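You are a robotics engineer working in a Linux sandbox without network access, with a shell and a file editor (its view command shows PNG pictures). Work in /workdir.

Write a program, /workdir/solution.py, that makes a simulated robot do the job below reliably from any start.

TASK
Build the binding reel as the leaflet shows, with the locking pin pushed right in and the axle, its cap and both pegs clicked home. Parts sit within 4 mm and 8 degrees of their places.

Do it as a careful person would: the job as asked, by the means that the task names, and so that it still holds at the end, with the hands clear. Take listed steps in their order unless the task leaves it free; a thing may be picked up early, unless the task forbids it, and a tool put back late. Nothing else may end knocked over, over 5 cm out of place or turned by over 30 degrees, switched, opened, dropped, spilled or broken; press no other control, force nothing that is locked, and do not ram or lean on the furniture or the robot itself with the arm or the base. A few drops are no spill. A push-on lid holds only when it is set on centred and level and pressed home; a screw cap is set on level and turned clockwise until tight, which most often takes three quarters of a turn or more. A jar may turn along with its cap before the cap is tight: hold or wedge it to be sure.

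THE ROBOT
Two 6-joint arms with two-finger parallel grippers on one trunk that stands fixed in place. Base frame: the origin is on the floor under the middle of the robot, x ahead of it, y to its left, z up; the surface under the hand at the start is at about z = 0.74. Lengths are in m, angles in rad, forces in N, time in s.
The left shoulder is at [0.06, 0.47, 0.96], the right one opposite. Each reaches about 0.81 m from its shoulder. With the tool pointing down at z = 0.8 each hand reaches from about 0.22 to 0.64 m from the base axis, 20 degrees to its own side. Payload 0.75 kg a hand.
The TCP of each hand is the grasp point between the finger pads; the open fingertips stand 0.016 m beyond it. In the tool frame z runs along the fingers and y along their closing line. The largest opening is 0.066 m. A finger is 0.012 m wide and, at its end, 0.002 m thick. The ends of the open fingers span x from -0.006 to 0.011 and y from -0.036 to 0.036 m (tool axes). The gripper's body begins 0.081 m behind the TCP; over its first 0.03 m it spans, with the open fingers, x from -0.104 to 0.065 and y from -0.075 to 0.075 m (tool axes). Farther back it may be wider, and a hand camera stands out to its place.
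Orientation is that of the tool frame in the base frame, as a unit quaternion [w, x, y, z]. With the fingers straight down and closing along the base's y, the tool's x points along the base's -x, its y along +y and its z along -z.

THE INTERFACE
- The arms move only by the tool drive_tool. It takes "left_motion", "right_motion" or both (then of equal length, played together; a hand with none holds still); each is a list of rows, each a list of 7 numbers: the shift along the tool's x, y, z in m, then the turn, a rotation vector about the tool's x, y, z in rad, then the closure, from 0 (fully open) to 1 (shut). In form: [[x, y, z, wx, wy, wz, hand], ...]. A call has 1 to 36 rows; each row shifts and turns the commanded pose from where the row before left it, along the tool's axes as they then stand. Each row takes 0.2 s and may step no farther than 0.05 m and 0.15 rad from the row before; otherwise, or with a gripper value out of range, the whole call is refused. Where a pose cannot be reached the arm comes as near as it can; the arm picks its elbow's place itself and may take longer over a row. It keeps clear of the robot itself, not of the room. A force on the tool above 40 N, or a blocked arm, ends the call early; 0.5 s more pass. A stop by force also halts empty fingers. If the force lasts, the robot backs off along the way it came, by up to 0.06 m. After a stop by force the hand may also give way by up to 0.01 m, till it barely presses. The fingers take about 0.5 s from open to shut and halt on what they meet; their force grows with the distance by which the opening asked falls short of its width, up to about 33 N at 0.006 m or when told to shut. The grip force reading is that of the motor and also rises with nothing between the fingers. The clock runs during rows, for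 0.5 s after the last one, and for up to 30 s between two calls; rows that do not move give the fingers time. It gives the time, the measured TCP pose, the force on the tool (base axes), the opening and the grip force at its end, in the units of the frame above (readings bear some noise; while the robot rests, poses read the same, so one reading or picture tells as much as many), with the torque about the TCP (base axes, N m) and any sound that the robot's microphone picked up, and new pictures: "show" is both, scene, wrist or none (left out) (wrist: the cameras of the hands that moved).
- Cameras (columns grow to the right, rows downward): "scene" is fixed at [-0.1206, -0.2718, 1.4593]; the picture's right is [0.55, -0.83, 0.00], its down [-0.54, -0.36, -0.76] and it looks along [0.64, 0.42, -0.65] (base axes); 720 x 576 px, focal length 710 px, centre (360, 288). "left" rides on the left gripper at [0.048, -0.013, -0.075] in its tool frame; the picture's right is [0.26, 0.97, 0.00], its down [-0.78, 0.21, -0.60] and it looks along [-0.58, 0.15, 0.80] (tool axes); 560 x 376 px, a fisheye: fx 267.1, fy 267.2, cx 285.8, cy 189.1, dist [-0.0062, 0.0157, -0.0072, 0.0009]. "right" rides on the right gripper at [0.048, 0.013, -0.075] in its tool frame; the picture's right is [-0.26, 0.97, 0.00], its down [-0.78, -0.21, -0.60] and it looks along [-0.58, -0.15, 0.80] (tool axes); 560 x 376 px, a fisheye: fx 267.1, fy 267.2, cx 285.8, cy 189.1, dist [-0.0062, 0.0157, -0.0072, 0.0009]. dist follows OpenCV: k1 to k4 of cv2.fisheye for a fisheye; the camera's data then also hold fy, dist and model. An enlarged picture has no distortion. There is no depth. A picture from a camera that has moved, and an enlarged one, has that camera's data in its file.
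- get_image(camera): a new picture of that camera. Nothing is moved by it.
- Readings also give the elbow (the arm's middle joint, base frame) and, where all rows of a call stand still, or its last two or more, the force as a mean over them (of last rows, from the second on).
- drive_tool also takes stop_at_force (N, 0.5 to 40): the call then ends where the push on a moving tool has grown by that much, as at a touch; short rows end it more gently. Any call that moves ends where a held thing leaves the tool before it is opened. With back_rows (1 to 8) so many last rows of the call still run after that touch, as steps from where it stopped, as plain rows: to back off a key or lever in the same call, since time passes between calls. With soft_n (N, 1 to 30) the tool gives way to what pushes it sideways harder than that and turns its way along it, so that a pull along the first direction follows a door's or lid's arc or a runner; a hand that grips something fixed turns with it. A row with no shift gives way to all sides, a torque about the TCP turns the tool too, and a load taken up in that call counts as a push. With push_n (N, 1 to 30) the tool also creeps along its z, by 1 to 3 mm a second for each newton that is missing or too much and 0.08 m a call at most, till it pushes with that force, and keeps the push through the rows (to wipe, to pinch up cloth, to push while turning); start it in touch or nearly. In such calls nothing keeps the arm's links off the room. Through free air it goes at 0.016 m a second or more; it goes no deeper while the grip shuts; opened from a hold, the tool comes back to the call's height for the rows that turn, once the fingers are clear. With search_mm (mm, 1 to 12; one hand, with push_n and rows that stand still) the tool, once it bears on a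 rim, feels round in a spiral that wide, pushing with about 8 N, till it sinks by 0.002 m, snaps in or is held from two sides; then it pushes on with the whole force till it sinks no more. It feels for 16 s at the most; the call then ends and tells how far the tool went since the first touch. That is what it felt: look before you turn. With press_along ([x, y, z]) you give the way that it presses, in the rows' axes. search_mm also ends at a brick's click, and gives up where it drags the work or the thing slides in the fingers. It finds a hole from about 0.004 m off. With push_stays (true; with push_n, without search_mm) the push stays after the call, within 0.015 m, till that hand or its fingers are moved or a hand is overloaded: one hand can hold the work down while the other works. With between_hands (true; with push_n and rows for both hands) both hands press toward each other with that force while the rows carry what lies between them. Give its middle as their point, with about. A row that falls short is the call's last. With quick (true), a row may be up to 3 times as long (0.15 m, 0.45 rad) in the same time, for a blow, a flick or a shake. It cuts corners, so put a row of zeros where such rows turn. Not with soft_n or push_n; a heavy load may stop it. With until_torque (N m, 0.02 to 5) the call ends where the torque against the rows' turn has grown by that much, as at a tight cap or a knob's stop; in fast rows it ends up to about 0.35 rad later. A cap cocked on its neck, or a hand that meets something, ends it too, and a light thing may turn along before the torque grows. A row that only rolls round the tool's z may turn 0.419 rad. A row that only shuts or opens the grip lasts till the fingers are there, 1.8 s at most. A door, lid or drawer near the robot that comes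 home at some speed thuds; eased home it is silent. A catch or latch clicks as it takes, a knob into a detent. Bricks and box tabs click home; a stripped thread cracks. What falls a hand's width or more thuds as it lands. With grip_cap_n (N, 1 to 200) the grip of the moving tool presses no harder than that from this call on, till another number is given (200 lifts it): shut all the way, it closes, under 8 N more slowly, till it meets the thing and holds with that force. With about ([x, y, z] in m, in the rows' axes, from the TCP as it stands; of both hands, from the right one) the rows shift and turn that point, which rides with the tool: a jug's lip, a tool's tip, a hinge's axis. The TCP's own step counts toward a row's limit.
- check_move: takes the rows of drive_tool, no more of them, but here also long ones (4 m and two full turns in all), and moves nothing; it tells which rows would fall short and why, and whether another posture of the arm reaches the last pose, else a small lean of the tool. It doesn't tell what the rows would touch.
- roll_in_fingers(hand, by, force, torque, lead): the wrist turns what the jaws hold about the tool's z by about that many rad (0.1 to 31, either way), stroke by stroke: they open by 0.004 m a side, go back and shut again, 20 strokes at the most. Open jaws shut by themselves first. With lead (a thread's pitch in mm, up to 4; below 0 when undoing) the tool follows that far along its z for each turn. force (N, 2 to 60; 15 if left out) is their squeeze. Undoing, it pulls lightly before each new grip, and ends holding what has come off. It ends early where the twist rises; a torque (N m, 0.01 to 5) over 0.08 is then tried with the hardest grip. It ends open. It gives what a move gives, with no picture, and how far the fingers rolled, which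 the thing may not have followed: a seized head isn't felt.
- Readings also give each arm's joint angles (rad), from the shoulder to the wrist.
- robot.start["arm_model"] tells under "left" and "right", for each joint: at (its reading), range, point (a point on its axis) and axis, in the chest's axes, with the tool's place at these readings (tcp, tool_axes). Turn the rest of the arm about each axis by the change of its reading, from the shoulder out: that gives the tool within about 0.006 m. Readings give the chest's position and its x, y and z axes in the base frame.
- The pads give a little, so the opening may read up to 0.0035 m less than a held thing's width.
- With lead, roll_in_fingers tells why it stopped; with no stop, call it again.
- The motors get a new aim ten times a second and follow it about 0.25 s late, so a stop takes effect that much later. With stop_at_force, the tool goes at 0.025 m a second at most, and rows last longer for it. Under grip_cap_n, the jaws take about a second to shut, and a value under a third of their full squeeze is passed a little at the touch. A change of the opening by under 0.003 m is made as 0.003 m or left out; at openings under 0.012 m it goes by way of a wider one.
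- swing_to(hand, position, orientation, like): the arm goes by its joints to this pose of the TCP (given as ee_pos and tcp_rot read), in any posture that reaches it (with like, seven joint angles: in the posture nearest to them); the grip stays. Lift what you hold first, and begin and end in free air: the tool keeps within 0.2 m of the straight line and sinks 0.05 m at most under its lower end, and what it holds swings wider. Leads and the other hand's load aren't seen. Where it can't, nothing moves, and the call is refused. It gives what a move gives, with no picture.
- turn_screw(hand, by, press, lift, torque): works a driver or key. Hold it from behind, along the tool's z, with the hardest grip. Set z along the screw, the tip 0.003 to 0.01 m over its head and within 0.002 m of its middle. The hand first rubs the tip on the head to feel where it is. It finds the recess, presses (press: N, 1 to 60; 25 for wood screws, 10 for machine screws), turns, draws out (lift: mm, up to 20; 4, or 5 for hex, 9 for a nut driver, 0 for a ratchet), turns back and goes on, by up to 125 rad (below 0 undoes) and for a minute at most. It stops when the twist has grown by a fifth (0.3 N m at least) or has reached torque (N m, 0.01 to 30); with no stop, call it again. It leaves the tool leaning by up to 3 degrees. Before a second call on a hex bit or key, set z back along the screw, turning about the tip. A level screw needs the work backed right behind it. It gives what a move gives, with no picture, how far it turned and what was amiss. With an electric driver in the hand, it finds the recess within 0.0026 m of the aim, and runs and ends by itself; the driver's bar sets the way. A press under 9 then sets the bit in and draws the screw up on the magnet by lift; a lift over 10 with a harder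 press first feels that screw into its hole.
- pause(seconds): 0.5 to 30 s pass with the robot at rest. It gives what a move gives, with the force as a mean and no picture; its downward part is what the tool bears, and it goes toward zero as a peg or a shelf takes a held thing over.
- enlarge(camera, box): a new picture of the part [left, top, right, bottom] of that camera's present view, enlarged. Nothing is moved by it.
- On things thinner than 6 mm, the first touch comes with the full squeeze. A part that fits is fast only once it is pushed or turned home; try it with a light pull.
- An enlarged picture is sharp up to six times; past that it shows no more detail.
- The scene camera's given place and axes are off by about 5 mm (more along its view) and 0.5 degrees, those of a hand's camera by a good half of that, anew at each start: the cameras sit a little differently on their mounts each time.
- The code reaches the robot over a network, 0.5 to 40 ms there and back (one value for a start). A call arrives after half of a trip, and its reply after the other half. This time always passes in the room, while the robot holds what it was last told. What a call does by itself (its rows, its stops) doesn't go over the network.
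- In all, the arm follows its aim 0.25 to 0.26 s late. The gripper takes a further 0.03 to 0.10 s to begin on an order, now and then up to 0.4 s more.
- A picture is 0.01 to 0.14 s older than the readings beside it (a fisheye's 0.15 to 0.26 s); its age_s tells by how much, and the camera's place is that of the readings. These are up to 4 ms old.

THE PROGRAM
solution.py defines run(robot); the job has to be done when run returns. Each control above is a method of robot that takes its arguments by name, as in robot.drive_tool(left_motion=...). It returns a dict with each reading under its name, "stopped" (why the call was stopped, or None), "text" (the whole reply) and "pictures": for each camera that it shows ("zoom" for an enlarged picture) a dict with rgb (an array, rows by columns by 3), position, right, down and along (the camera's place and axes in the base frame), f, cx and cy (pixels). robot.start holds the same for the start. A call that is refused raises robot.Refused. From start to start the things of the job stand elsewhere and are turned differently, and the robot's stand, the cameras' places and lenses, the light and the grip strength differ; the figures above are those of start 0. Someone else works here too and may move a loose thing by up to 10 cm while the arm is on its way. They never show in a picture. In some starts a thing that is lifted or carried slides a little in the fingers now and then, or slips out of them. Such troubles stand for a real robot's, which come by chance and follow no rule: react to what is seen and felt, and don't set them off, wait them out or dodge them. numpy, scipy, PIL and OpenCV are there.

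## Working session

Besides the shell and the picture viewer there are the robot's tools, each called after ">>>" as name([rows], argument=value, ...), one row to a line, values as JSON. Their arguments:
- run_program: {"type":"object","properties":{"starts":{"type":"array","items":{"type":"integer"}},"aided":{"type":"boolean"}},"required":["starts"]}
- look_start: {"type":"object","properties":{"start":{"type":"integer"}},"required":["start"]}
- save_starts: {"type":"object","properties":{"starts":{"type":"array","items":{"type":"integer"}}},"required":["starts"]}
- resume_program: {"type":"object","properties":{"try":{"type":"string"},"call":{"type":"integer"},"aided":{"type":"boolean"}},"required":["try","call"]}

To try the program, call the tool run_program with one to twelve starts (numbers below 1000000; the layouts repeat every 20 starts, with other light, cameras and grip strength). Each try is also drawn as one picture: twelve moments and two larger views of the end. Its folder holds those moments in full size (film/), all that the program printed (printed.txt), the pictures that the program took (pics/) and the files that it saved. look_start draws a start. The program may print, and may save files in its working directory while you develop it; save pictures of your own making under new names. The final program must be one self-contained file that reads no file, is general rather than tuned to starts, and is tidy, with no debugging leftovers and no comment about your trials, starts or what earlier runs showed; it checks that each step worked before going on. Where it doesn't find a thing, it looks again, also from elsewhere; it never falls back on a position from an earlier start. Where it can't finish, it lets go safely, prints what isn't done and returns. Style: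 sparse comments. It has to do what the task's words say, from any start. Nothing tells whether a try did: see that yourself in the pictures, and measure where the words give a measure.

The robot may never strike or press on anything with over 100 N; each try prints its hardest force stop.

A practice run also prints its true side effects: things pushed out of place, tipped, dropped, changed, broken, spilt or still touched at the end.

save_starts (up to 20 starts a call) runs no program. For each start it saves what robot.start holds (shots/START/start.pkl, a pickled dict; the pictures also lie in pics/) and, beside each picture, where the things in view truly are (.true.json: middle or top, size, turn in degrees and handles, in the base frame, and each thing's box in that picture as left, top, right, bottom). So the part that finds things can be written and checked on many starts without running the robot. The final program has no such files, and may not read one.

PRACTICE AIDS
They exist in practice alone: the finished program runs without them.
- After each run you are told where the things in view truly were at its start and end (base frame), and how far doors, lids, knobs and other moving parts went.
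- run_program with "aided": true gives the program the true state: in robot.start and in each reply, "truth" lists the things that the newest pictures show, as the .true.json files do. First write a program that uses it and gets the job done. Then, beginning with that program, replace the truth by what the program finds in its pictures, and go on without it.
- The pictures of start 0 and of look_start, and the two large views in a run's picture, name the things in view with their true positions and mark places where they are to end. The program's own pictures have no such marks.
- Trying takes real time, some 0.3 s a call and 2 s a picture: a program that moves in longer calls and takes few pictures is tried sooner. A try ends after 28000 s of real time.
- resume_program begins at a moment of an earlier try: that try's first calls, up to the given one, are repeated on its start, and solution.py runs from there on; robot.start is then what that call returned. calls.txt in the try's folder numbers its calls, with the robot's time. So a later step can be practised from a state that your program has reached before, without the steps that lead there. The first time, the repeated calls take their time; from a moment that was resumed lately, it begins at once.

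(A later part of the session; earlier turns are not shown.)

```bash
cd /workdir; cat src/fitting.py src/parts.py
```

```text
CLICKS = "axle", "cap", "first peg", "second peg"


def place_on_host(name, place):
    host = PARTS[name].host
    return place if host == "base" else inv(PARTS[host].place) @ place


class Thrust:
    """One hand moving a part along the line that leads to its seat."""

    def __init__(self, job, hand, name, place):
        self.job, self.world, self.arm, self.hand, self.name = job, job.world, job.arms[hand], hand, name
        self.part, self.local, job.worker = PARTS[name], place_on_host(name, place), hand

    @property
    def seat(self):
        return self.world.pose(self.part.host) @ self.local

    @property
    def off(self):
        """Where the point that bears the force is from its last place, in the seat's axes."""
        return at(inv(self.seat) @ self.arm.pose, self.point) - at(self.grasp, self.point)

    def tool(self, P):
        return self.seat @ P @ self.grasp

    def press(self, steps):
        """Take the part through (pose, force along its way) steps."""
        reply = self.arm.press([(self.tool(P), -self.seat[:3, 2] * force) for P, force in steps], self.point)
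        print("  press", round(steps[-1][0][2, 3] * 1000, 1), steps[-1][1], "off", self.off * 1000, "F", reply[self.hand + "_contact_force"] @ self.seat[:3, :3], "W" * (len(steps) > 5))

    def advance(self, depth):
        """Go on to that distance from the seat in light steps; tells whether the part got there."""
        stuck = 0
        while (before := self.off[2]) > depth + 0.0015:
            if stuck > 3:
                return False
            if stuck:
                self.press(self.coax(before - 0.002, stuck))
            else:
                self.press([(along(max(before - 0.005, depth)), 1.5)])
            stuck = 0 if before - self.off[2] > 0.0012 else stuck + 1
        return True

    def click(self, count):
        """Press ever harder till more than `count` clicks have been heard."""
        if self.name not in CLICKS or self.world.clicks > count:
            return
        helper = self.part.host != "base" and self.job.hold_down(OTHER[self.hand], self.seat[:3, 3])
        for force in (4, 7, 9, 11, 13, 16, 19, 22):
            self.press([(along(self.off[2] - 0.0015), force)])
            if self.world.clicks > count or self.off[2] < -0.012:
                break
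        self.arm.relax()
        if helper:
            helper.relax()
            helper.leave(raised(helper.pose, 0.04))


class Push(Thrust):
    """Shut fingertips pushing a part the rest of its way."""

    point = TIP

    def __init__(self, job, name):
        place = job.world.pose(PARTS[name].host) @ place_on_host(name, PARTS[name].place)
        score, (hand, self.grasp) = plan_push(job.world, name, place)
        print("push", name, hand, round(score, 2), (place @ self.grasp)[:3, 2])
        if score <= 0:
            raise Trouble(f"no room to push the {name} home")
        super().__init__(job, hand, name, PARTS[name].place)

    def coax(self, depth, level):
        return [(along(depth), 1.5 + 1.2 * level)]

    def run(self, count):
        job = self.job
        job.park(OTHER[self.hand])
        self.arm.grip(0)
        job.go(self.hand, self.tool(along(job.proud(self.name) + 0.03)))
        job.look_at(self.hand, self.name)
        self.arm.trim(self.tool(along(job.proud(self.name) + 0.005)), TIP, 0.001, self.seat[:3, 2])
        self.advance(-0.002)
        self.click(count)
        job.assume(self.name, max(self.off[2], 0))
        self.arm.leave(self.tool(along(self.off[2] + 0.035)))


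class Fitting(Thrust):
    """One hand putting the part that it holds into its place."""

    def __init__(self, job, hand, name, place):
        super().__init__(job, hand, name, place)
        self.nose, self.cameras = Z * SHAPES[name].corners[:, 2].min(), ["scene", hand]

    @property
    def grasp(self):
        return inv(self.world.local[self.name])

    @property
    def point(self):
        return at(self.world.local[self.name], self.nose)

    @property
    def mouth(self):
        return at(self.seat, self.nose + Z * self.part.stroke)

    def look(self, cameras):
        """The cameras that saw both the part and what takes it."""
        self.job.check_grip(self.hand, self.name)
        self.world.shake(self.name)
        middle = (self.mouth + at(self.world.pose(self.name), self.nose)) / 2
        radius = max(0.035, np.abs(SHAPES[self.name].corners[:, :2]).max() * 1.25)
        return [camera for camera in cameras
                if {self.name, self.part.host} <= self.job.look_at(camera, self.name, (middle, radius))]

    def coax(self, depth, level):
        circle = 0.001 * (level + 0.3) * np.exp(1j * np.linspace(0, 2 * np.pi, 9))
        return [(pose(p), 1.5 + 0.5 * level) for p in spatial(np.r_[circle, 0], depth)]

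    def entry(self, height):
        """The part's pose before its hole. The post's foot has no lead-in, so it goes in by one corner."""
        return self.cornered(0.0022, height, 1) if self.name == "post" else along(self.part.stroke + height)

    def cornered(self, inset, height, lean):
        corner = np.array([0.012, 0.02, 0])
        tilt = rot(np.array([-0.065, 0.11, 0]) * lean)
        return pose(corner + (-inset, -inset, self.part.stroke + height), tilt) @ pose(-corner)

    def call_helper(self):
        """Bring the other hand's camera to where it sees what this hand's camera can't."""
        other, axis = OTHER[self.hand], self.seat[:3, 2]
        first = unit(self.mouth - self.world.pose(self.hand + " camera")[:3, 3])
        blind = unit(first - axis * (first @ axis))
        path = plan_view(self.world, other, self.mouth, 0.17, [self.name, self.part.host],
                         lambda sight: 0.1 + np.linalg.norm(np.cross(sight, blind)) ** 2)
        if path:
            self.job.route(other, path)
            self.cameras = [other, "scene", self.hand]

    def line_up(self):
        for _ in range(4):
            seen = self.look(self.cameras)
            if len(seen) < 2 and len(self.cameras) < 3:
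                self.call_helper()
                seen = self.look(self.cameras)
            if not seen:
                return False
            miss = self.off - at(self.entry(0.003), self.nose) + self.nose
            print("  miss", miss * 1000, step_of(self.seat @ self.entry(0), self.world.pose(self.name))[3:] * 57.3, seen)
            if np.hypot(*miss[:2]) < 0.0012 and abs(miss[2]) < 0.0025:
                break
            left = self.arm.trim(self.tool(self.entry(0.003)), self.point, 0.0006, self.seat[:3, 2])
            print("  trim", left * 1000)
            if np.linalg.norm(miss) < 0.008 and left < 0.0014:
                break
        return True

    def engage(self):
        """Lead the part a little way into its hole; tells whether it went."""
        stroke = self.part.stroke
        if self.name == "post":
            self.press([(self.cornered(0.0022, -0.002, 1), 0.5)])
            self.press([(self.cornered(-0.003, -0.004, 1), 1.5)])
            self.press([(self.cornered(-0.002, -0.006, 0.6), 2), (self.cornered(-0.001, -0.009, 0.2), 2)])
        else:
            self.press([(along(stroke), 0), (along(stroke - 0.002), 0.5)])
        if not self.advance(stroke - 0.008):
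            return False
        self.look([self.hand])
        print("  engaged", self.off * 1000)
        return self.off[2] < stroke - 0.003 and np.hypot(*self.off[:2]) < 0.005

    def release(self):
        arm, back = self.arm, standoff(self.name, self.grasp)
        depth = max(self.off[2], 0)
        arm.relax()
        arm.grip(self.job.width[self.hand] + 0.009)
        self.job.assume(self.name, depth)
        arm.haven = arm.pose @ along(-back)
        arm.leave(arm.haven)

    def run(self, count):
        """Put the part in and let go of it."""
        job, short = self.job, SHORT.get(self.name, 0)
        job.go(self.hand, self.tool(self.entry(0.03)))
        if not self.look([self.hand]) and not self.look(["scene"]):
            self.call_helper()
            if not self.look(self.cameras[:1]):
                job.search("base", job.spot("base")[0])
                job.slide_base()
                raise Trouble(f"the {self.name} and its place couldn't be seen together")
        for attempt in range(4):
            self.arm.line(self.tool(self.entry(0.007)), 0.3)
            if attempt == 1:
                self.call_helper()
            if self.line_up() and self.engage() and (self.advance(short) or self.off[2] < short + 0.005):
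                break
        else:
            raise Trouble(f"the {self.name} won't go in")
        try:
            if not short:
                self.press([(along(self.off[2] - 0.003), 3)])
            self.click(count)
        finally:
            self.release()


TABLE, TRAY, DECK = 0.74, 0.748, 0.022
SOCKET = np.array([-0.08, 0.022, DECK])
PEG_HOLES = np.array([[-0.05, -0.062, DECK], [0.002, -0.062, DECK]])
PIN_HEIGHT, AXLE_HEIGHT = 0.015, 0.1
HANDLE = np.array([0.036, 0, 0])
TIP = np.array([0.0037, 0.0, 0.0164])


def span(middle, half):
    return middle - half, middle + half


def base_shape():
    x, y, _ = SOCKET
    s = Shape().box(span(0, 0.13), span(0, 0.085), (0.002, DECK), WALNUT, foot=0.4)
    s.box(span(x, 0.0237), span(y, 0.0317), (DECK, 0.0517), WALNUT, foot=0.3, sides=0.6)
    s.frame(span(x, 0.0124), span(y, 0.0205), 0.0517, hole=True)
    for k in (1, -1):
        s.bore((x, y + k * 0.0317, DECK + PIN_HEIGHT), Y, 0.005, 0.4)
    for hole in PEG_HOLES:
        s.bore(hole, Z, 0.0042)
    return s


def post_shape():
    s = Shape().box(span(0, 0.0119), span(0, 0.0199), (0, 0.12), WOOD)
    s.bore((0, 0.0199, PIN_HEIGHT), Y, 0.0048).bore((0, -0.0199, PIN_HEIGHT), Y, 0.0048)
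    return s.bore((0.0122, 0, AXLE_HEIGHT), X, 0.013).bore((0.0122, 0, AXLE_HEIGHT), X, 0.0054, 0.6)


def wheel(radius, half, colour, bevel, mouth):
    s = Shape().rod(span(0, half), radius, colour, (bevel, bevel))
    return s.bore(Z * half, Z, mouth).bore(-Z * half, Z, mouth)


def peg_shape():
    s = Shape().rod((0.012, 0.042), 0.007, WOOD).rod((0, 0.012), 0.004, WOOD, (0.0015, 0), (1, 0))
    return s.rod((0.042, 0.056), 0.004, WOOD, (0, 0.0015), (0, 1))


def bar_shape():
    s = Shape().box(span(0, 0.0379), span(0, 0.0108), (0, 0.0119), WALNUT, foot=0.5)
    return s.bore((0.026, 0, 0.0119), Z, 0.0046).bore((-0.026, 0, 0.0119), Z, 0.0046)


def tray_shape(colour, cradles):
    s = Shape(0.0008).block(span(0, 0.145), span(0, 0.12), (0, 0.008), colour)
    for k in (1, -1):
        s.block(span(k * 0.1475, 0.0025), span(0, 0.125), (0, 0.009), WOOD)
        s.block(span(0, 0.15), span(k * 0.1225, 0.0025), (0, 0.009), WOOD)
    for x, y, dx, dy, top in np.array(cradles) / 1000:
        s.block(span(x, dx), span(y, dy), (0.008, top), WOOD)
    s.frame(span(0, 0.15), span(0, 0.125), 0.009, 0.5).frame(span(0, 0.15), span(0, 0.125), 0, 0.3)
    return s.frame(span(0, 0.145), span(0, 0.12), 0.009)


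def with_handle(shape):
    return shape.rod((0.004, 0.03), 0.007, WOOD, (0, 0.0015), (0.5, 1), HANDLE[:2])


SHAPES = {
    # The cradles' blocks: middle, half size and top, in mm.
    "red tray": tray_shape(PINK, [
        (85, 70, 29, 21, 28), (100, -20, 10, 10, 24), (100, -80, 10, 10, 24), (-96, 75, 7, 12, 13),
        (-33, 68.5, 4, 2.5, 17), (-33, 81.5, 4, 2.5, 17), (-54.5, -4, 4, 4, 26), (-35.5, -4, 4, 4, 26),
        (-54.5, -70, 4, 4, 26), (-35.5, -70, 4, 4, 26)]),
    "green tray": tray_shape(GREEN, [
        (-70, 52, 16, 7, 13), (-70, 52, 6, 14, 13.5), (-70, -29, 16, 8, 13.5), (-70, -30, 6, 16, 13.5),
        (75, 81, 20, 10, 30), (75, 81, 30, 4, 14), (75, 14, 15, 22, 23), (75, 14, 26, 15, 14),
        (75, -54, 20, 10, 30), (75, -54, 30, 4, 14)]),
    "base": base_shape(),
    "post": post_shape(),
    "pin": Shape().rod((0, 0.066), 0.004, BRASS, (0.0015, 0), (1, 0)).rod((0.066, 0.086), 0.009, RED, (0, 0.002)),
    "axle": Shape().rod((0, 0.104), 0.005, ANY, (0.0015, 0.0015)).rod((0.016, 0.0205), 0.008, ANY),
    "spacer": wheel(0.013, 0.008, BLACK, 0.0008, 0.007),
    "plain disc": wheel(0.055, 0.004, TEAL, 0.0015, 0.007),
    "roll": wheel(0.0377, 0.016, RED, 0, 0.013),
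    "crank disc": with_handle(wheel(0.055, 0.004, YELLOW, 0.0015, 0.007)),
    "cap": Shape(0.00025).rod((0, 0.018), 0.0137, RED, (0.0007, 0.0007)).bore((0, 0, 0), Z, 0.0067)
                         .rod((0.018, 0.0198), 0.0073, RED, ends=(0, 0.5)),
    "first peg": peg_shape(),
    "second peg": peg_shape(),
    "bar": bar_shape(),
}
KNUCKLE = ((-21, -30), (20, -30), (25, -35), (27.5, -42), (26.5, -49), (21, -56), (18, -81), (-21, -81), (-27, -44))


@lru_cache(256)
def hand_shape(gap_mm):
    s = Shape()
    for k in (1, -1):
        def spot(x, y, z):
            return TIP[0] + x / 1000, k * (gap_mm / 2 + y + 0.1 * (16.4 - z)) / 1000, z / 1000
        s.hull([spot(x, y, 16.4) for x in (-4.8, 4.8) for y in (0.2, 1.2)]
               + [spot(x, y, -30) for x, y in ((-21, 0.2), (19.7, 0.2), (-15, 17.6), (14, 17.6))], BLACK)
        s.hull([spot(x * narrow, y, z) for x, z in KNUCKLE for y, narrow in ((0.2, 1), (19, 0.72))], BLACK)
        s.path([spot(-21.6, 0, -30), spot(-5, 0, 16.4), spot(5, 0, 16.4), spot(20, 0, -30)])
        s.path([spot(4.4, 0, -30), spot(-1.35, 0, -1.25), spot(-11.6, 0, -30)], hole=True)
    s.block(span(0, 0.033), span(0, 0.076), (-0.11, -0.081), BLACK)
    s.block((0.033, 0.065), span(0, 0.036), (-0.105, -0.07), BLACK)
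    s.block((-0.121, -0.033), span(0, 0.028), (-0.152, -0.085), BLACK)
    return s.block(span(0, 0.033), span(0, 0.033), (-0.225, -0.11), BLACK)


def arm_shape(hand, q):
    root, _, elbow, wrist = chain(hand, q)[1][:4]
    return Shape().beam(root, elbow, 0.045).beam(elbow, wrist, 0.035)


def lying(x, y, z, heading):
    """A round part with its z level at that heading and its x pointing down."""
    return flat(x, y, z, np.radians(heading)) @ pose(R=rot(Y * np.pi / 2))


def on_axle(height):
    return lying(SOCKET[0] + 0.012 + height, SOCKET[1], DECK + AXLE_HEIGHT, 0)


# Each part goes in along its -z: where it waits, its place on the base, and how far from that it first engages.
Part = namedtuple("Part", "tray cradle host place stroke")
PARTS = {
    "post": Part("red tray", flat(0.085, 0.07, 0.008, -np.pi / 2), "base", pose(SOCKET), 0.03),
    "pin": Part("red tray", lying(-0.019, 0.075, 0.017, 180), "base",
                lying(SOCKET[0], SOCKET[1] + 0.034, DECK + PIN_HEIGHT, -90), 0.066),
    "axle": Part("red tray", lying(-0.045, 0.024, 0.025, -90), "post", on_axle(-0.016), 0.016),
    "spacer": Part("green tray", lying(-0.07, 0.052, 0.021, -90), "axle", on_axle(0.0143), 0.0817),
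    "plain disc": Part("green tray", lying(0.075, 0.081, 0.063, -90), "axle", on_axle(0.0263), 0.0657),
    "roll": Part("green tray", lying(0.075, 0.014, 0.046, -90), "axle", on_axle(0.0463), 0.0577),
    "crank disc": Part("green tray", lying(0.075, -0.054, 0.063, -90), "axle", on_axle(0.0663), 0.0257),
    "cap": Part("green tray", lying(-0.07, -0.02, 0.022, -90), "axle", on_axle(0.0715), 0.0165),
    "first peg": Part("red tray", pose((0.1, -0.02, 0.008)), "base", pose(PEG_HOLES[0] - 0.012 * Z), 0.012),
    "second peg": Part("red tray", pose((0.1, -0.08, 0.008)), "base", pose(PEG_HOLES[1] - 0.012 * Z), 0.012),
    "bar": Part("red tray", None, "base", pose(PEG_HOLES.mean(0) + 0.03 * Z), 0.014),
}
```

```bash
cd /workdir; cat src/kin.py src/world.py exp/dev.py exp/inject.py
```

```text
import copy
from collections import namedtuple
from functools import cached_property, lru_cache

import numpy as np
import cv2
from scipy import fft
from scipy.spatial import ConvexHull
from scipy.spatial.transform import Rotation

X, Y, Z = np.eye(3)


def rot(v):
    return cv2.Rodrigues(np.asarray(v, float).reshape(3))[0]


def rotvec(R):
    return Rotation.from_matrix(R).as_rotvec()


def unit(v):
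    v = np.asarray(v, float)
    return v / (np.linalg.norm(v, axis=-1, keepdims=True) + 1e-12)


def pose(p=(0, 0, 0), R=None):
    T = np.eye(4)
    T[:3, 3] = p
    if R is not None:
        T[:3, :3] = R
    return T


def flat(x, y, z, yaw):
    return pose((x, y, z), rot(Z * yaw))


def along(d):
    return pose(Z * d)


def spun(a):
    return pose(R=rot(Z * a))


def inv(T):
    return pose(-T[:3, :3].T @ T[:3, 3], T[:3, :3].T)


def at(T, p):
    return np.asarray(p, float) @ T[:3, :3].T + T[:3, 3]


def yaw_of(T):
    return np.arctan2(T[1, 0], T[0, 0])


def wrap(a):
    return (a + np.pi) % (2 * np.pi) - np.pi


def apart(A, B):
    """Shift and turn that lead from pose B to pose A, in the common axes."""
    return np.r_[A[:3, 3] - B[:3, 3], rotvec(A[:3, :3] @ B[:3, :3].T)]


def nudged(T, d):
    return pose(T[:3, 3] + d[:3], rot(d[3:]) @ T[:3, :3])


def raised(T, height):
    return along(height) @ T


def level(T):
    return flat(T[0, 3], T[1, 3], TABLE, yaw_of(T))


def aim(p, z, y):
    """Pose at p with the given z axis and its y axis as near to y as can be."""
    z = unit(z)
    x = unit(np.cross(y, z))
    return pose(p, np.c_[x, np.cross(z, x), z])


UPPER, BEND, FORE, WRIST = 0.30585, 0.19595, 0.3, 0.1997
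SIDE, OTHER = {"left": 1, "right": -1}, {"left": "right", "right": "left"}
LOW = np.array([-2.0, -1.7, 0.1, -2.8, 0.15, -2.85])
HIGH = np.array([2.0, 1.2, 2.9, 2.8, 2.1, 2.85])


def shoulder(hand):
    return np.array([0.06, 0.47 * SIDE[hand], 0.96])


def chain(hand, q):
    """Tool pose, joint points and joint axes at these six joint angles."""
    s, o = SIDE[hand], shoulder(hand)
    R1 = rot(-s * q[0] * Z)
    elbow = o + R1 @ rot(Y * (q[1] + BEND)) @ Z * UPPER
    R3 = R1 @ rot(Y * (q[1] + q[2]))
    wrist = elbow + R3[:, 2] * FORE
    R4 = R3 @ rot(-s * q[3] * Z)
    R5 = R4 @ rot(Y * q[4])
    R6 = R5 @ rot(-s * q[5] * Z)
    axes = np.array([-s * Z, R1[:, 1], R1[:, 1], -s * R3[:, 2], R4[:, 1], -s * R5[:, 2]])
    return pose(wrist + R5[:, 2] * WRIST, R6), np.array([o, o, elbow, wrist, wrist, wrist]), axes


def fk(hand, q):
    return chain(hand, q)[0]


def jacobian(hand, q):
    T, points, axes = chain(hand, q)
    return np.c_[np.cross(axes, T[:3, 3] - points), axes].T


def ik(hand, T, margin=0.0):
    """Joint angles for a tool pose, with the elbow up and the wrist not flipped; None if out of reach."""
    s = SIDE[hand]
    w = T[:3, 3] - T[:3, 2] * WRIST - shoulder(hand)
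    r, d = np.hypot(w[0], w[1]), np.linalg.norm(w)
    if not 0.1 < d < UPPER + FORE - 0.002 - margin:
        return None
    q1 = -s * np.arctan2(w[1], w[0])
    upper = np.arctan2(r, w[2]) - np.arccos((UPPER ** 2 + d * d - FORE ** 2) / (2 * UPPER * d))
    fore = np.arctan2(r - UPPER * np.sin(upper), w[2] - UPPER * np.cos(upper)) % (2 * np.pi)
    M = (rot(-s * q1 * Z) @ rot(Y * fore)).T @ T[:3, :3]
    q = np.array([q1, upper - BEND, fore - upper + BEND, -s * np.arctan2(M[1, 2], M[0, 2]),
                  np.arccos(np.clip(M[2, 2], -1, 1)), -s * np.arctan2(M[2, 1], -M[2, 0])])
    return q if (q > LOW + 10 * margin).all() and (q < HIGH - 10 * margin).all() else None


def read_pose(reply, hand):
    return pose(reply[hand + "_ee_pos"], Rotation.from_quat(np.roll(reply[hand + "_tcp_rot"], -1)).as_matrix())


def read_joints(reply, hand):
    """The six joint angles, refined by the tool's pose, which is given with more digits."""
    q = np.delete(reply[hand + "_joint angles"], 2)
    weight = np.repeat([5.5, 0.75], 3)
    A = np.vstack([jacobian(hand, q) * weight[:, None], np.eye(6)])
    return q + np.linalg.lstsq(A, np.r_[apart(read_pose(reply, hand), fk(hand, q)) * weight, np.zeros(6)], None)[0]


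class World:
    """Kalman filter over a tree of frames (hands, cameras, things) and the offsets of the arms' joints."""

    WOBBLE = doubt(0.8, 0.25)

    def __init__(self, start):
        self.q = {hand: read_joints(start, hand) for hand in SIDE}
        self.gap = {hand: start[hand + "_finger_gap"] for hand in SIDE}
        self.offsets = {hand: np.zeros(6) for hand in SIDE}
        self.local, self.parent, self.slot, self.clicks = {}, {}, {}, 0
        self.P = np.zeros((0, 0))
        for hand in SIDE:
            self.reset(hand + " joints", np.diag([0.022, 0.02, 0.022, 0.045, 0.04, 0.06]) ** 2)
            self.put(hand, None, np.eye(4), self.WOBBLE)

    def reset(self, name, cov):
        if name not in self.slot:
            self.slot[name] = slice(len(self.P), len(self.P) + 6)
            self.P = np.pad(self.P, (0, 6))
        i = self.slot[name]
        self.P[i] = self.P[:, i] = 0
        self.P[i, i] = cov

    def put(self, name, parent, T, cov):
        self.local[name], self.parent[name] = T, parent
        self.reset(name, cov)

    def loosen(self, name, cov):
        self.P[self.slot[name], self.slot[name]] += cov

    def play(self, name):
        """The covariance of a small move that a thing can make unnoticed, where it now is."""
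        parent, T = self.parent[name], self.local[name]
        if parent in SIDE:
            return carried(doubt((1.2, 0.15, 1.2), (0.5, 2.5, 0.5)), inv(T) @ pose(TIP))
        if name not in PARTS:
            return doubt((1.5, 1.5, 0.02), (0.02, 0.02, 0.6))
        if parent != PARTS[name].host:
            return carried(doubt((1.5, 1.5, 0.3), (0.7, 0.7, 2)), pose(R=T[:3, :3].T))
        if name == "post":
            return carried(doubt(0.2, (0.6, 1.2, 0.4)), along(PIN_HEIGHT))
        return doubt((0.2, 0.2, 0.2 if name == "axle" else 1.5), (0.7, 0.7, 0.1))

    def shake(self, *names):
        for name in names:
            self.loosen(name, self.play(name))

    def read(self, reply):
        """Take in new readings. What the joint offsets don't explain of a hand's place changes as it moves."""
        self.clicks += "snap" in reply["text"] or "click" in reply["text"]
        for hand in SIDE:
            q, i = read_joints(reply, hand), self.slot[hand]
            keep = np.exp(-max(np.linalg.norm(q - self.q[hand]) - 0.003, 0) / 0.8)
            self.P[i] *= keep
            self.P[:, i] *= keep
            self.loosen(hand, (1 - keep ** 2) * self.WOBBLE)
            self.local[hand] = stepped(np.eye(4), keep * step_of(np.eye(4), self.local[hand]))
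            self.q[hand], self.gap[hand] = q, reply[hand + "_finger_gap"]

    def tool(self, hand, q):
        return fk(hand, q + self.offsets[hand]) @ self.local[hand]

    def joints_for(self, hand, T, margin=0.0):
        q = ik(hand, T @ inv(self.local[hand]), margin)
        return None if q is None else q - self.offsets[hand]

    def pose(self, name):
        if name in SIDE:
            return self.tool(name, self.q[name])
        return np.eye(4) if name is None else self.pose(self.parent[name]) @ self.local[name]

    def bodies(self):
        found = {name: (shape, self.pose(name)) for name, shape in SHAPES.items() if name in self.local}
        for hand in SIDE:
            found[hand] = hand_shape(round(self.gap[hand] * 1000)), self.pose(hand)
            found[hand + " arm"] = arm_shape(hand, self.q[hand] + self.offsets[hand]), np.eye(4)
        return found

    def family(self, name):
        """A thing and all that it carries."""
        return [name] + [member for child, parent in self.parent.items() if parent == name for member in self.family(child)]

    def slope(self, name):
        """How the frame shifts and turns, in its own axes, with each of the filter's states."""
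        if name is None:
            return np.zeros((6, len(self.P)))
        J = adjoint(inv(self.local[name])) @ self.slope(self.parent[name])
        J[:, self.slot[name]] = np.eye(6)
        if name in SIDE:
            back = np.kron(np.eye(2), self.pose(name)[:3, :3].T)
            J[:, self.slot[name + " joints"]] = back @ jacobian(name, self.q[name] + self.offsets[name])
        return J

    def relation(self, a, b):
        M = inv(self.pose(a)) @ self.pose(b)
        return M, self.slope(b) - adjoint(inv(M)) @ self.slope(a)

    def between(self, a, b):
        """The pose of b in the frame of a, and its covariance in the axes of b."""
        M, J = self.relation(a, b)
        return M, J @ self.P @ J.T

    def attach(self, name, parent):
        (M, J), i = self.relation(parent, name), self.slot[name]
        self.P[i] = J @ self.P
        self.P[:, i] = self.P @ J.T
        self.local[name], self.parent[name] = M, parent

    def observe(self, a, b, seen):
        local, offsets, x = dict(self.local), dict(self.offsets), np.zeros(len(self.P))
        soften = np.linalg.inv(np.eye(6) + seen.info @ doubt(0.08, 0.06))
        info, pull = soften @ seen.info, soften @ seen.pull
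        for _ in range(3):
            M, J = self.relation(a, b)
            gain = self.P @ J.T @ np.linalg.inv(np.eye(6) + info @ J @ self.P @ J.T)
            x = gain @ (pull + info @ (J @ x - step_of(seen.pose, M)))
            self.local = {name: stepped(T, x[self.slot[name]]) for name, T in local.items()}
            self.offsets = {hand: offsets[hand] + x[self.slot[hand + " joints"]] for hand in SIDE}
        self.P -= gain @ info @ J @ self.P
        self.P = (self.P + self.P.T) / 2


import pickle, time, os
np.set_printoptions(suppress=True, precision=2, linewidth=200)
say, TRACE = print, open("trace.txt", "w", buffering=1)
def print(*a, **k): say(*a, **k, file=TRACE)
T0 = time.time()
MM = np.array([1e3] * 3 + [57.3] * 3)
TRUE = {"reel base": "base", "reel post": "post", "locking pin": "pin", "binding roll": "roll", "guide bar": "bar",
        "reel axle": "axle", "axle cap": "cap", "guide peg": "peg", "green parts tray": "green tray", "red parts tray": "red tray"}


class Spy:
    """Development wrapper: counts calls and keeps replies."""
    def __init__(self, robot, n=0):
        self.r, self.n, self.start, self.Refused, self.truth, self.log = robot, n, robot.start, robot.Refused, {}, []
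        self.note(robot.start)

    def note(self, reply):
        for t in reply.get("truth") or []:
            self.truth[TRUE.get(t["name"], t["name"])] = dict(t, n=self.n)
        if "t" in reply:
            self.last = reply

    def __getattr__(self, name):
        if name.startswith("__"): raise AttributeError(name)
        def call(**kw):
            self.n += 1
            if time.time() - T0 > 7000 or self.last["t"] > 3500: raise TimeoutError("dev limit")
            reply = getattr(self.r, name)(**kw)
            self.note(reply)
            self.log.append((self.n, name, kw, {k: v for k, v in reply.items() if k != "pictures"}))
            odd = [l for l in reply["text"].split("\n") if not l.startswith(("t:", "left_e", "right_e", "left_mean", "right_mean", "left_tcp", "right_tcp", "left_con", "right_con", "left_mom", "right_mom", "left_fin", "right_fin", "left_grip_f", "right_grip_f", "left_joint", "right_joint", "chest", "left joints", "right joints", "stops so far"))] if "t" in reply else []
            if odd: print("   #%d" % self.n, name, odd, reply["stopped"] or "")
            return reply
        return call

    def __getstate__(self):
        return {}


def true_flat(spy, name):
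    t = spy.truth[name]
    yaw = np.radians(t["yaw"])
    if "tray" in name: yaw = wrap(2 * (yaw + np.pi / 2)) / 2
    return flat(t["centre"][0], t["centre"][1], TABLE, yaw)


def overlay(pic, items, others=()):
    im = np.ascontiguousarray(np.clip(pic.rgb, 0, 255).astype(np.uint8)[..., ::-1])
    for k, (shape, M) in enumerate(items):
        e = visible_edges(pic, shape, M, [o for j, o in enumerate(items) if j != k] + list(others), 4.0)
        if len(e["p"]):
            o, s = edge_peaks(pic, e, 3, 1)
            for p, oo, ss in zip(e["px"], o[:, 0], s[:, 0]):
                x, y = np.round(p).astype(int)
                im[y:y + 2, x:x + 2] = (0, 255, 0) if abs(oo) < 1.5 and ss > .15 else (255, 0, 255)
    return im


_match, _look, _shoot, _find, _mount, _slide, _survey, _init = Eyes.match, Eyes.look, Eyes.shoot, Eyes.sightings, Job.mount, Job.slide_base, Job.survey, Job.__init__
def match(self, camera, pics, name, *a, **k):
    M = self.world.between(camera + " camera", name)[0]
    f = _match(self, camera, pics, name, *a, **k)
    d = step_of(M, f.pose) * MM if f else 0
    self.notes.append(f"{name} {f.share:.2f}/{f.firm:.2f}/{f.support:.0f} {np.linalg.norm(d[:3]):.1f}mm {np.linalg.norm(d[3:]):.1f}d" if f else name + " -")
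    return f
def small(w): return dict(w.__dict__, P=w.P.astype(np.float32))
def shoot(self, camera, *a, **k):
    self.notes = []
    pics = _shoot(self, camera, *a, **k)
    os.makedirs("looks", exist_ok=True)
    jpg = lambda p: cv2.imencode(".jpg", np.clip(p.rgb, 0, 255).round().astype(np.uint8)[..., ::-1], [cv2.IMWRITE_JPEG_QUALITY, 97, cv2.IMWRITE_JPEG_SAMPLING_FACTOR, cv2.IMWRITE_JPEG_SAMPLING_FACTOR_444])[1]
    pickle.dump((camera, self.world.__dict__, [dict(p.__dict__, rgb=jpg(p), tone=None) for p in pics]), open("looks/%04d.pkl" % self.robot.n, "wb"))
    return pics
def look(self, camera, *a, **k):
    seen = _look(self, camera, *a, **k)
    print(f" #{self.robot.n} {camera[0]}:", "; ".join(self.notes))
    pickle.dump(small(self.world), open("looks/%04d.after" % self.robot.n, "wb"))
    return seen
def find(self, camera, name, *a, **k):
    seen = _find(self, camera, name, *a, **k)
    t = self.robot.truth.get("peg" if "peg" in name else name); V = self.world.pose(camera + " camera")
    print(f" #{self.robot.n} find {camera[0]} {name} {bool(seen)}", *[f"{f.share:.2f}/{f.firm:.2f}/{f.support:.0f} {(at(V @ f.pose, SHAPES[name].middle) * 1000).round()}" for f in seen[:3]], "true", t and t["centre"], t and t.get("tilt"))
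    return seen
_confirm = Eyes.confirm
def confirm(self, *a):
    ok = _confirm(self, *a)
    pickle.dump(small(self.world), open("looks/%04d.after" % self.robot.n, "wb"))
    return ok
Eyes.confirm = confirm
def stamp(job, tag):
    print(f"== {tag} call {job.robot.n} t {job.robot.last['t']} real {time.time() - T0:.0f} cpu {time.process_time():.0f}")
def mount(self, name):
    try: _mount(self, name)
    finally: truly(self, name); stamp(self, name)
def slide(self):
    _slide(self); stamp(self, "slid")
def survey(self):
    _survey(self); stamp(self, "survey")
def init(self, robot):
    _init(self, Spy(robot)); JOBS.append(self)
JOBS = []
Eyes.match, Eyes.look, Eyes.shoot, Eyes.sightings, Job.mount, Job.slide_base, Job.survey, Job.__init__ = match, look, shoot, find, mount, slide, survey, init


def truly(job, name):
    spy = job.robot
    if "base" not in spy.truth: return
    B = true_flat(spy, "base")
    t = spy.truth.get("peg" if "peg" in name else name)
    if t: print("  TRUE", name, "age", spy.n - t["n"], (at(inv(B), t["centre"]) - at(PARTS[name].place, SHAPES[name].middle)) * 1000, "tilt", t["tilt"], "base", spy.truth["base"]["centre"], spy.truth["base"]["yaw"])


_run = run
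def run(robot):
    import traceback
    try:
        _run(robot)
        say(*[l[:150] for l in open("trace.txt") if l.startswith(("Giving", "Trying"))][-4:], "END")
    except BaseException:
        print(traceback.format_exc()); say("FAILED", traceback.format_exc().split("\n")[-2])
    pickle.dump(JOBS[0].robot.log, open("log.pkl", "wb"))
    stamp(JOBS[0], "end")

START = int(os.getcwd().split("start")[-1])
RNG = np.random.default_rng(START + 1000)
TO_DROP = list(RNG.choice(POOL, N_DROP, replace=False))
say("drops", [str(n) for n in TO_DROP])
DROP = {}
_attach, _follow = World.attach, Arm.follow
def attach(self, name, parent):
    _attach(self, name, parent)
    if parent in SIDE and name in TO_DROP:
        TO_DROP.remove(name); DROP[parent] = "lift" if RNG.random() < .25 else "route"
def follow(self, path, pace=1.0, tries=4):
    plan = DROP.get(self.hand)
    if plan == "lift" or (plan and len(path) == 20):
        del DROP[self.hand]
        k = int(RNG.integers(1, len(path) - 2)) if len(path) > 3 else len(path) - 1
        _follow(self, path[:max(k, 1)], pace)
        self.closure = float(1 - min(self.gap + .016, .066) / .066)
        self.drive([q + SAG for q in path[k:k + 2]], 4, pace)
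        print("INJECTED", plan, k, self.pose[:3, 3])
        raise Trouble("injected drop")
    return _follow(self, path, pace, tries)
World.attach, Arm.follow = attach, follow

_lose = Job.lose
class Hopeless(Exception): pass
def lose(self, name):
    try: _lose(self, name)
    except Trouble as t:
        if "nowhere" in str(t): raise Hopeless(str(t))
        raise
Job.lose = lose

def _run(robot):
    job, failed = Job(robot), []
    job.survey(); job.slide_base()
    for name in PARTS:
        if PARTS[name].host in failed or (name == "bar" and any("peg" in f for f in failed)) or (name == "pin" and "post" in failed):
            failed.append(name); continue
        try:
            job.mount(name)
        except (Trouble, Hopeless) as t:
            say("GAVE UP", name, t); print("GAVE UP", name, t); failed.append(name)
            job.recover(); job.finish()
    job.finish()
    say("failed", failed)
```

```bash
cd /workdir; cat src/shapes.py src/colours.py src/vision.py
```

```text
Solid = namedtuple("Solid", "planes colour points middle radius")


class Shape:
    """Convex solids that hide things, and the lines, rings and tubes that show as edges."""

    def __init__(self, tolerance=0.0001):
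        self.solids, self.lines, self.rings, self.tubes, self.tolerance = [], [], [], [], tolerance

    def hull(self, points, colour):
        points = np.asarray(points, float)
        planes = np.unique(ConvexHull(points).equations.round(6), axis=0)
        middle = points.mean(0)
        self.solids.append(Solid(planes, colour, points, middle, np.linalg.norm(points - middle, axis=1).max()))
        return self

    def path(self, points, weight=1.0, hole=False):
        points = np.asarray(points, float)
        self.lines += [(a, b, weight, hole) for a, b in zip(points[:-1], points[1:])]
        return self

    def frame(self, x, y, z, weight=1.0, hole=False):
        return self.path([(x[i], y[j], z) for i, j in ((0, 0), (1, 0), (1, 1), (0, 1), (0, 0))], weight, hole)

    def block(self, x, y, z, colour):
        return self.hull([(a, b, c) for a in x for b in y for c in z], colour)

    def beam(self, a, b, half):
        corners = aim((0, 0, 0), b - a, (0.6, 0.8, 0.01))[:3, :2] @ [[1, 1, -1, -1], [1, -1, 1, -1]] * half
        return self.hull(np.vstack([a + corners.T, b + corners.T]), BLACK)

    def box(self, x, y, z, colour, foot=1.0, top=1.0, sides=1.0):
        self.block(x, y, z, colour).frame(x, y, z[1], top).frame(x, y, z[0], foot)
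        for a in x:
            for b in y:
                self.path([(a, b, z[0]), (a, b, z[1])], sides)
        return self

    def ring(self, centre, axis, radius, weight=1.0, hole=False):
        u = unit(np.cross(axis, X if abs(axis[0]) < 0.9 else Y))
        self.rings.append((np.asarray(centre, float), u * radius, np.cross(axis, u) * radius, weight, hole))
        return self

    def bore(self, centre, axis, radius, weight=1.0):
        return self.ring(centre, axis, radius, weight, True)

    def rod(self, z, radius, colour, bevel=(0, 0), ends=(1.0, 1.0), centre=(0, 0)):
        """A cylinder along z with bevelled ends; `ends` weighs the edges at either end."""
        c = np.r_[centre, 0.0]
        profile = [(z[0], radius - bevel[0]), (z[0] + bevel[0], radius), (z[1] - bevel[1], radius),
                   (z[1], radius - bevel[1])]
        a = np.linspace(0, 2 * np.pi, 32 if radius > 0.02 else 16, endpoint=False)
        self.hull([c + (r * np.cos(t), r * np.sin(t), h) for h, r in set(profile) for t in a], colour)
        for (h, r), weight in dict(zip(profile, np.repeat(ends, 2))).items():
            self.ring(c + Z * h, Z, r, weight)
        self.tubes.append((c, profile[1][0], profile[2][0], radius))
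        return self

    @cached_property
    def corners(self):
        return np.vstack([s.points for s in self.solids])

    @cached_property
    def middle(self):
        return (self.corners.min(0) + self.corners.max(0)) / 2

    @cached_property
    def radius(self):
        return np.linalg.norm(self.corners - self.middle, axis=1).max()

    def edges(self, eye, step):
        """Points on the edges as seen from `eye`: place, direction, weight, hole flag, edge number."""
        lines = list(self.lines)
        for c, z0, z1, radius in self.tubes:
            e = (eye - c)[:2]
            d = np.hypot(*e)
            if d > 1.2 * radius:
                for k in (1, -1):
                    a = np.arctan2(e[1], e[0]) + k * np.arccos(radius / d)
                    p = c + radius * np.array([np.cos(a), np.sin(a), 0])
                    lines.append((p + Z * z0, p + Z * z1, 1.0, False))
        out = []
        for a, b, weight, hole in lines:
            n = int(np.clip(np.linalg.norm(b - a) / step, 2, 150))
            t = (np.arange(n)[:, None] + 0.75) / (n + 0.5)
            out.append(np.c_[a + t * (b - a), np.tile(np.r_[unit(b - a), weight, hole, len(out)], (n, 1))])
        for c, u, v, weight, hole in self.rings:
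            n = int(np.clip(2 * np.pi * np.linalg.norm(u) / step, 12, 240))
            t = np.arange(n)[:, None] * 2 * np.pi / n
            out.append(np.c_[c + np.cos(t) * u + np.sin(t) * v, unit(np.cos(t) * v - np.sin(t) * u),
                             np.tile([weight, hole, len(out)], (n, 1))])
        out = np.vstack(out)
        out = out[out[:, 6] > 0]
        return out[:, :3], out[:, 3:6], out[:, 6], out[:, 7] > 0, out[:, 8].astype(int)

    def first_hit(self, eye, rays):
        """Distance along each ray to the shape (inf if missed) and the colour that it meets."""
        best, colour = np.full(len(rays), np.inf), np.zeros(len(rays), int)
        to = np.array([s.middle for s in self.solids]) - eye
        near = (to ** 2).sum(1) - np.maximum(rays @ to.T, 0) ** 2 < [s.radius ** 2 for s in self.solids]
        for k in np.flatnonzero(near.any(0)):
            planes, i = self.solids[k].planes, np.flatnonzero(near[:, k])
            slope = rays[i] @ planes[:, :3].T
            t = -(planes[:, :3] @ eye + planes[:, 3]) / np.where(np.abs(slope) < 1e-9, 1e-9, slope)
            enter = np.where(slope < -1e-9, t, -np.inf).max(1)
            leave = np.where(slope > -1e-9, t, np.inf).min(1)
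            hit = (enter < leave) & (enter > 0) & (enter < best[i])
            best[i[hit]], colour[i[hit]] = enter[hit], self.solids[k].colour
        return best, colour

    def clearance(self, points, far=0.05):
        """A lower bound on each point's distance from the shape, below 0 inside and `far` at the most."""
        out = np.full(len(points), far)
        for s in self.solids:
            i = np.flatnonzero(((points - s.middle) ** 2).sum(1) < (s.radius + far) ** 2)
            if len(i):
                out[i] = np.minimum(out[i], (points[i] @ s.planes[:, :3].T + s.planes[:, 3]).max(1))
        return out

    @cached_property
    def skin(self):
        """Points spread over the surface."""
        points = []
        for s in self.solids:
            for a, b, c in s.points[ConvexHull(s.points).simplices]:
                n = int(np.linalg.norm([b - a, c - a, c - b], axis=1).max() / 0.01) + 1
                u, v = np.nonzero(np.add.outer(range(n + 1), range(n + 1)) <= n)
                points.append(a + np.outer(u / n, b - a) + np.outer(v / n, c - a))
        points = np.vstack(points)
        points = points[np.argsort(-np.linalg.norm(points - points.mean(0), axis=1))]
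        return points[np.unique(np.floor(points / 0.009), axis=0, return_index=True)[1]]


# Hue range in degrees and least saturation; steel mirrors its surroundings and has no colour.
ANY, WOOD, WALNUT, TEAL, YELLOW, RED, BRASS, GREEN, PINK, BLACK = range(10)
COLOURS = {WOOD: (24, 42, 0.25), WALNUT: (5, 36, 0.1), TEAL: (150, 195, 0.2), YELLOW: (38, 58, 0.45),
           RED: (-14, 13, 0.5), BRASS: (20, 62, 0.35), GREEN: (80, 145, 0.13), PINK: (-20, 12, 0.22)}


def looks_like(rgb, colour):
    """From 0 to 1, how well each pixel has that colour."""
    hsv = cv2.cvtColor(np.clip(rgb, 0, None).astype(np.float32) / 255, cv2.COLOR_RGB2HSV)
    hue, sat, value = (hsv[..., 0] + 60) % 360 - 60, hsv[..., 1], hsv[..., 2]
    if colour == ANY:
        return np.clip((0.3 - sat) / 0.1, 0, 1)
    if colour == BLACK:
        return np.clip((0.5 - value) / 0.1, 0, 1) * np.clip((0.09 - sat * value) / 0.04, 0, 1)
    low, high, least = COLOURS[colour]
    return np.clip(np.minimum(hue - low, high - hue) / 5 + 1, 0, 1) * np.clip((sat - least) / 0.08 + 1, 0, 1)


class Picture:
    def __init__(self, data, white=(1, 1, 1)):
        self.rgb = np.asarray(data["rgb"], np.float32)[..., :3] / np.asarray(white, np.float32)
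        self.tone = np.log(self.rgb + 25)
        self.size = np.array(self.rgb.shape[1::-1])
        self.f = np.array([data["f"], data.get("fy", data["f"])])
        self.centre = np.array([data["cx"], data["cy"]]) - 0.5
        self.dist = np.asarray(data["dist"]) if data.get("model") == "fisheye" else None
        u, _, v = np.linalg.svd(np.c_[data["right"], data["down"], data["along"]])
        self.pose = pose(data["position"], u @ v)

    def reduced(self, k):
        small = copy.copy(self)
        small.size = self.size // k
        w, h = small.size * k
        small.rgb = cv2.resize(self.rgb[:h, :w], tuple(small.size), interpolation=cv2.INTER_AREA)
        small.tone, small.f, small.centre = np.log(small.rgb + 25), self.f / k, (self.centre + 0.5) / k - 0.5
        return small

    def project(self, p):
        if self.dist is None:
            return p[..., :2] / np.maximum(p[..., 2:], 1e-4) * self.f + self.centre
        r = np.linalg.norm(p[..., :2], axis=-1, keepdims=True) + 1e-9
        a = np.minimum(np.arctan2(r, p[..., 2:]), 1.7)
        return p[..., :2] / r * a * np.polyval(np.r_[self.dist[::-1], 1], a * a) * self.f + self.centre

    def rays(self, px):
        m = (np.asarray(px, float) - self.centre) / self.f
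        if self.dist is None:
            return unit(np.concatenate([m, np.ones_like(m[..., :1])], -1))
        r = np.linalg.norm(m, axis=-1, keepdims=True) + 1e-9
        a = r
        for _ in range(5):
            a = r / np.polyval(np.r_[self.dist[::-1], 1], a * a)
        return np.concatenate([m / r * np.sin(a), np.cos(a)], -1)

    def shows(self, px, margin=3):
        ok = ((px > margin) & (px < self.size - 1 - margin)).all(-1)
        if self.dist is not None:
            ok &= np.linalg.norm(px - self.centre, axis=-1) < 0.5 * self.size[0] - margin
        return ok

    def sample(self, image, px):
        px = px.astype(np.float32)
        return cv2.remap(image, px[..., 0], px[..., 1], cv2.INTER_LINEAR, borderMode=cv2.BORDER_REPLICATE)


def visible_edges(pic, shape, M, others, spacing=4.0):
    """The edge points of a shape at pose M (camera frame) that neither it nor the others hide."""
    eye = inv(M)[:3, 3]
    p, d, weight, hole, edge = shape.edges(eye, spacing * max(np.linalg.norm(eye - shape.middle), 0.05) / pic.f[0])
    c = at(M, p)
    px = pic.project(c)
    along = (pic.project(at(M, p + 1e-4 * d)) - px) / 1e-4
    depth = np.linalg.norm(c, axis=1)
    keep = (c[:, 2] > 0.01) & pic.shows(px) & (np.linalg.norm(along, axis=1) > 0.12 * pic.f[0] / depth)
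    p, weight, hole, edge, c, px, along, depth = (a[keep] for a in (p, weight, hole, edge, c, px, along, depth))
    along = unit(along)
    normal = along[:, ::-1] * (1, -1)
    n = len(p)
    rays = np.vstack([unit(c), pic.rays(px - 2.5 * normal), pic.rays(px + 2.5 * normal)])
    near, colour = shape.first_hit(eye, rays @ M[:3, :3])
    keep = near[:n] > depth - 0.0008
    for other, N in others:
        t = other.first_hit(inv(N)[:3, 3], rays @ N[:3, :3])[0].reshape(3, n)
        keep &= (t[0] > depth - 0.0008) & (t[1:] > depth - 0.004).all(0)
    colour = colour[n:].reshape(2, n).T
    colour[hole] = 0
    grad = np.stack([(normal * (pic.project(c + 1e-5 * a) - px)).sum(1) / 1e-5 for a in M[:3, :3].T], 1)
    J = np.c_[grad, np.cross(p, grad)]
    return {k: v[keep] for k, v in dict(p=p, px=px, normal=normal, along=along, J=J, weight=weight,
                                        colour=colour, edge=edge).items()}


def edge_peaks(pic, e, reach, count=6):
    """For each edge point, offsets and strengths of the likeliest picture edges across it."""
    s = np.arange(-reach - 3, reach + 4)
    line = e["px"][:, None] + s[None, :, None] * e["normal"][:, None]
    a, b, c = (pic.sample(pic.tone, line + k * e["along"][:, None]) for k in (-1.2, 0, 1.2))
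    tone = (a + b + c) / 3
    across = np.linalg.norm(tone[:, 2:] - tone[:, :-2], axis=2)
    skew = np.linalg.norm((c - a)[:, :-2] + (c - a)[:, 1:-1] + (c - a)[:, 2:], axis=2) / 3.6
    lo, g, hi = across[:, 1:-3], across[:, 2:-2], across[:, 3:-1]
    offset = s[3:-3] + 0.5 * (lo - hi) / np.minimum(lo - 2 * g + hi, -1e-6)
    strength = ((g > lo) & (g >= hi) & (g > 0.03)) * g * g / (g * g + 0.1 ** 2)
    strength = strength / (1 + (skew[:, 2:-2] / (0.45 * g + 1e-6)) ** 4) * pic.shows(line[:, 3:-3])
    rgb = np.exp(tone) - 25
    for side, part in enumerate((slice(1, -5), slice(5, -1))):
        for colour in set(e["colour"][:, side]) - {0}:
            i = e["colour"][:, side] == colour
            strength[i] *= 0.05 + 0.95 * looks_like(rgb[i, part], colour)
    best = np.argsort(-strength, axis=1)[:, :count]
    return np.take_along_axis(offset, best, 1), np.take_along_axis(strength, best, 1)


def settle(J, offset, strength, weight, prior, mean, starts, widths):
    """From each start, the pose step that best lays the model's edges on picture edges."""
    x = starts
    outer = (J[:, :, None] * J[:, None, :]).reshape(len(J), 36)
    for width in widths:
        gap = offset - (x @ J.T)[..., None]
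        like = strength * np.exp(-0.5 * np.minimum((gap / np.reshape(width, (-1, 1))) ** 2, 60))
        total = like.sum(2) + 0.12
        w = like.sum(2) / total * weight / width ** 2
        pull = (like * offset).sum(2) / total * weight / width ** 2
        H = (w @ outer).reshape(-1, 6, 6)
        x = np.linalg.solve(H + prior, (pull @ J + prior @ mean)[..., None])[..., 0]
    gain = (np.log((like.max(2) + 0.12) / 0.12) * weight).sum(1)
    return x, gain - 0.5 * np.einsum("ki,ij,kj->k", x - mean, prior, x - mean), H, like.max(2)


def step_of(M, N):
    D = inv(M) @ N
    return np.r_[D[:3, 3], rotvec(D[:3, :3])]


def stepped(M, x):
    return M @ pose(x[:3], rot(x[3:]))


# share: of the edge points that match; firm: the same for the shift that they bear out least.
Fit = namedtuple("Fit", "pose info pull share firm support")


def fit(pics, shape, M0, cov, others=(), tries=40):
    """Fit a shape's pose in the camera frame to the edges in pictures taken from one place.

    Returns a Fit, or None if too little of the shape is in view.
    """
    rng = np.random.default_rng(0)
    prior, root = np.linalg.inv(cov), np.linalg.cholesky(cov)
    M, stage, most = M0, 0, 8
    blur = shape.tolerance / np.linalg.norm(at(M0, shape.middle))
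    pics = [pic.reduced(int(np.clip(blur * pic.f[0] + 0.3, 1, 4))) for pic in pics]
    while stage < 3:
        found, coarse = [], 1
        for pic in pics:
            e = visible_edges(pic, shape, M, others, 5.0 if stage == 0 else 3.0)
            if len(e["p"]) < 4:
                continue
            wide = np.percentile(np.linalg.norm(e["J"] @ root, axis=1), 80)
            k = int(min(wide / 9, np.ptp(e["px"], axis=0).max() / 50, most)) if stage == 0 else 1
            if k > 1:
                pic, wide, coarse = pic.reduced(k), wide / k, max(coarse, k)
                e = visible_edges(pic, shape, M, others, 3.0)
            reach = int(np.clip(3 * wide, 6, 60)) if stage == 0 else 10 - 3 * stage
            if len(e["p"]):
                found.append((e["J"], *edge_peaks(pic, e, reach, 6 if stage == 0 else 3), e["weight"],
                              np.bincount(e["edge"])[e["edge"]], np.linalg.norm(e["J"][:, :3], axis=1)))
        if sum(len(f[0]) for f in found) < 12:
            return None
        J, offset, strength, weight, members, scale = map(np.concatenate, zip(*found))
        data = J, offset, strength, weight / np.sqrt(members), prior, step_of(M, M0)
        if stage == 0:
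            spread = np.linalg.norm(J @ root, axis=1)
            x = np.vstack([np.zeros(6), rng.normal(size=(tries - 1, 6)) @ root.T * 1.2])
            x, score = settle(*data, x, [np.hypot(k * np.minimum(spread, 40), 1.3)
                                         for k in (0.4, 0.3, 0.2, 0.12, 0.06, 0.03, 0)])[:2]
            x = x[np.argsort(-score)[:1]]
            x = np.vstack([x, x + rng.normal(size=(tries // 2, 6)) @ root.T * min(0.5, 3 / np.median(spread))])
            widths = (1.6, 1.3, 1.0, 1.0, 0.8)
        else:
            x, widths = np.zeros((1, 6)), (1.3, 1.0, 0.8, 0.8) if stage == 1 else (0.8, 0.6, 0.6)
        x, score, H, like = settle(*data, x, widths)
        best = np.argmax(score)
        M = stepped(M, x[best])
        if stage == 0 and most > 0 and (coarse > 1 or np.abs(J @ x[best]).max() > 10):
            root, most = np.linalg.cholesky(np.linalg.inv(prior + H[best] / 60)), coarse // 3
        else:
            stage += 1
    gap = offset - (J @ x[best])[:, None]
    gap = np.take_along_axis(gap, np.argmax(strength * np.exp(-gap ** 2), 1)[:, None], 1)[:, 0]
    match = like[best] / (like[best] + 0.12) * weight
    # The points of one edge share their errors, both of the picture and of the shape's measures.
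    w = match / (0.3 + members * (0.15 ** 2 + (shape.tolerance * scale) ** 2))
    found, shifts = weight * (like[best] > 0.15), J[:, :3] / scale[:, None]
    firm = np.linalg.eigvals(np.linalg.solve((shifts.T * weight) @ shifts + 1e-6 * np.eye(3), (shifts.T * found) @ shifts))
    return Fit(M, (J.T * w) @ J, (J.T * w) @ gap, found.sum() / weight.sum(), firm.real.min(), match.sum())


def coloured(pic, shape, M, others):
    """How well the picture has the shape's own colours where the shape would be in sight."""
    px = pic.project(at(M, shape.corners))
    px = np.stack(np.meshgrid(*np.linspace(px.min(0), px.max(0), 40).T), -1).reshape(-1, 2)
    rays = pic.rays(px)
    depth, colour = shape.first_hit(inv(M)[:3, 3], rays @ M[:3, :3])
    shown = np.isfinite(depth) & pic.shows(px)
    for other, N in others:
        shown &= other.first_hit(inv(N)[:3, 3], rays @ N[:3, :3])[0] > depth - 0.002
    rgb = pic.sample(pic.rgb, px[None])
    return sum((looks_like(rgb, c)[0] * shown * (colour == c)).sum() for c in set(colour)) / (shown.sum() + 1)


def adjoint(T):
    R, p = T[:3, :3], T[:3, 3]
    return np.block([[R, np.cross(p, R.T).T], [np.zeros((3, 3)), R]])


def doubt(shift, turn):
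    """A pose's covariance from spreads in mm and degrees, one value or one for each axis."""
    return np.diag(np.r_[np.broadcast_to(shift, 3) / 1000, np.radians(np.broadcast_to(turn, 3))] ** 2)


def carried(cov, T):
    A = adjoint(T)
    return A @ cov @ A.T
```

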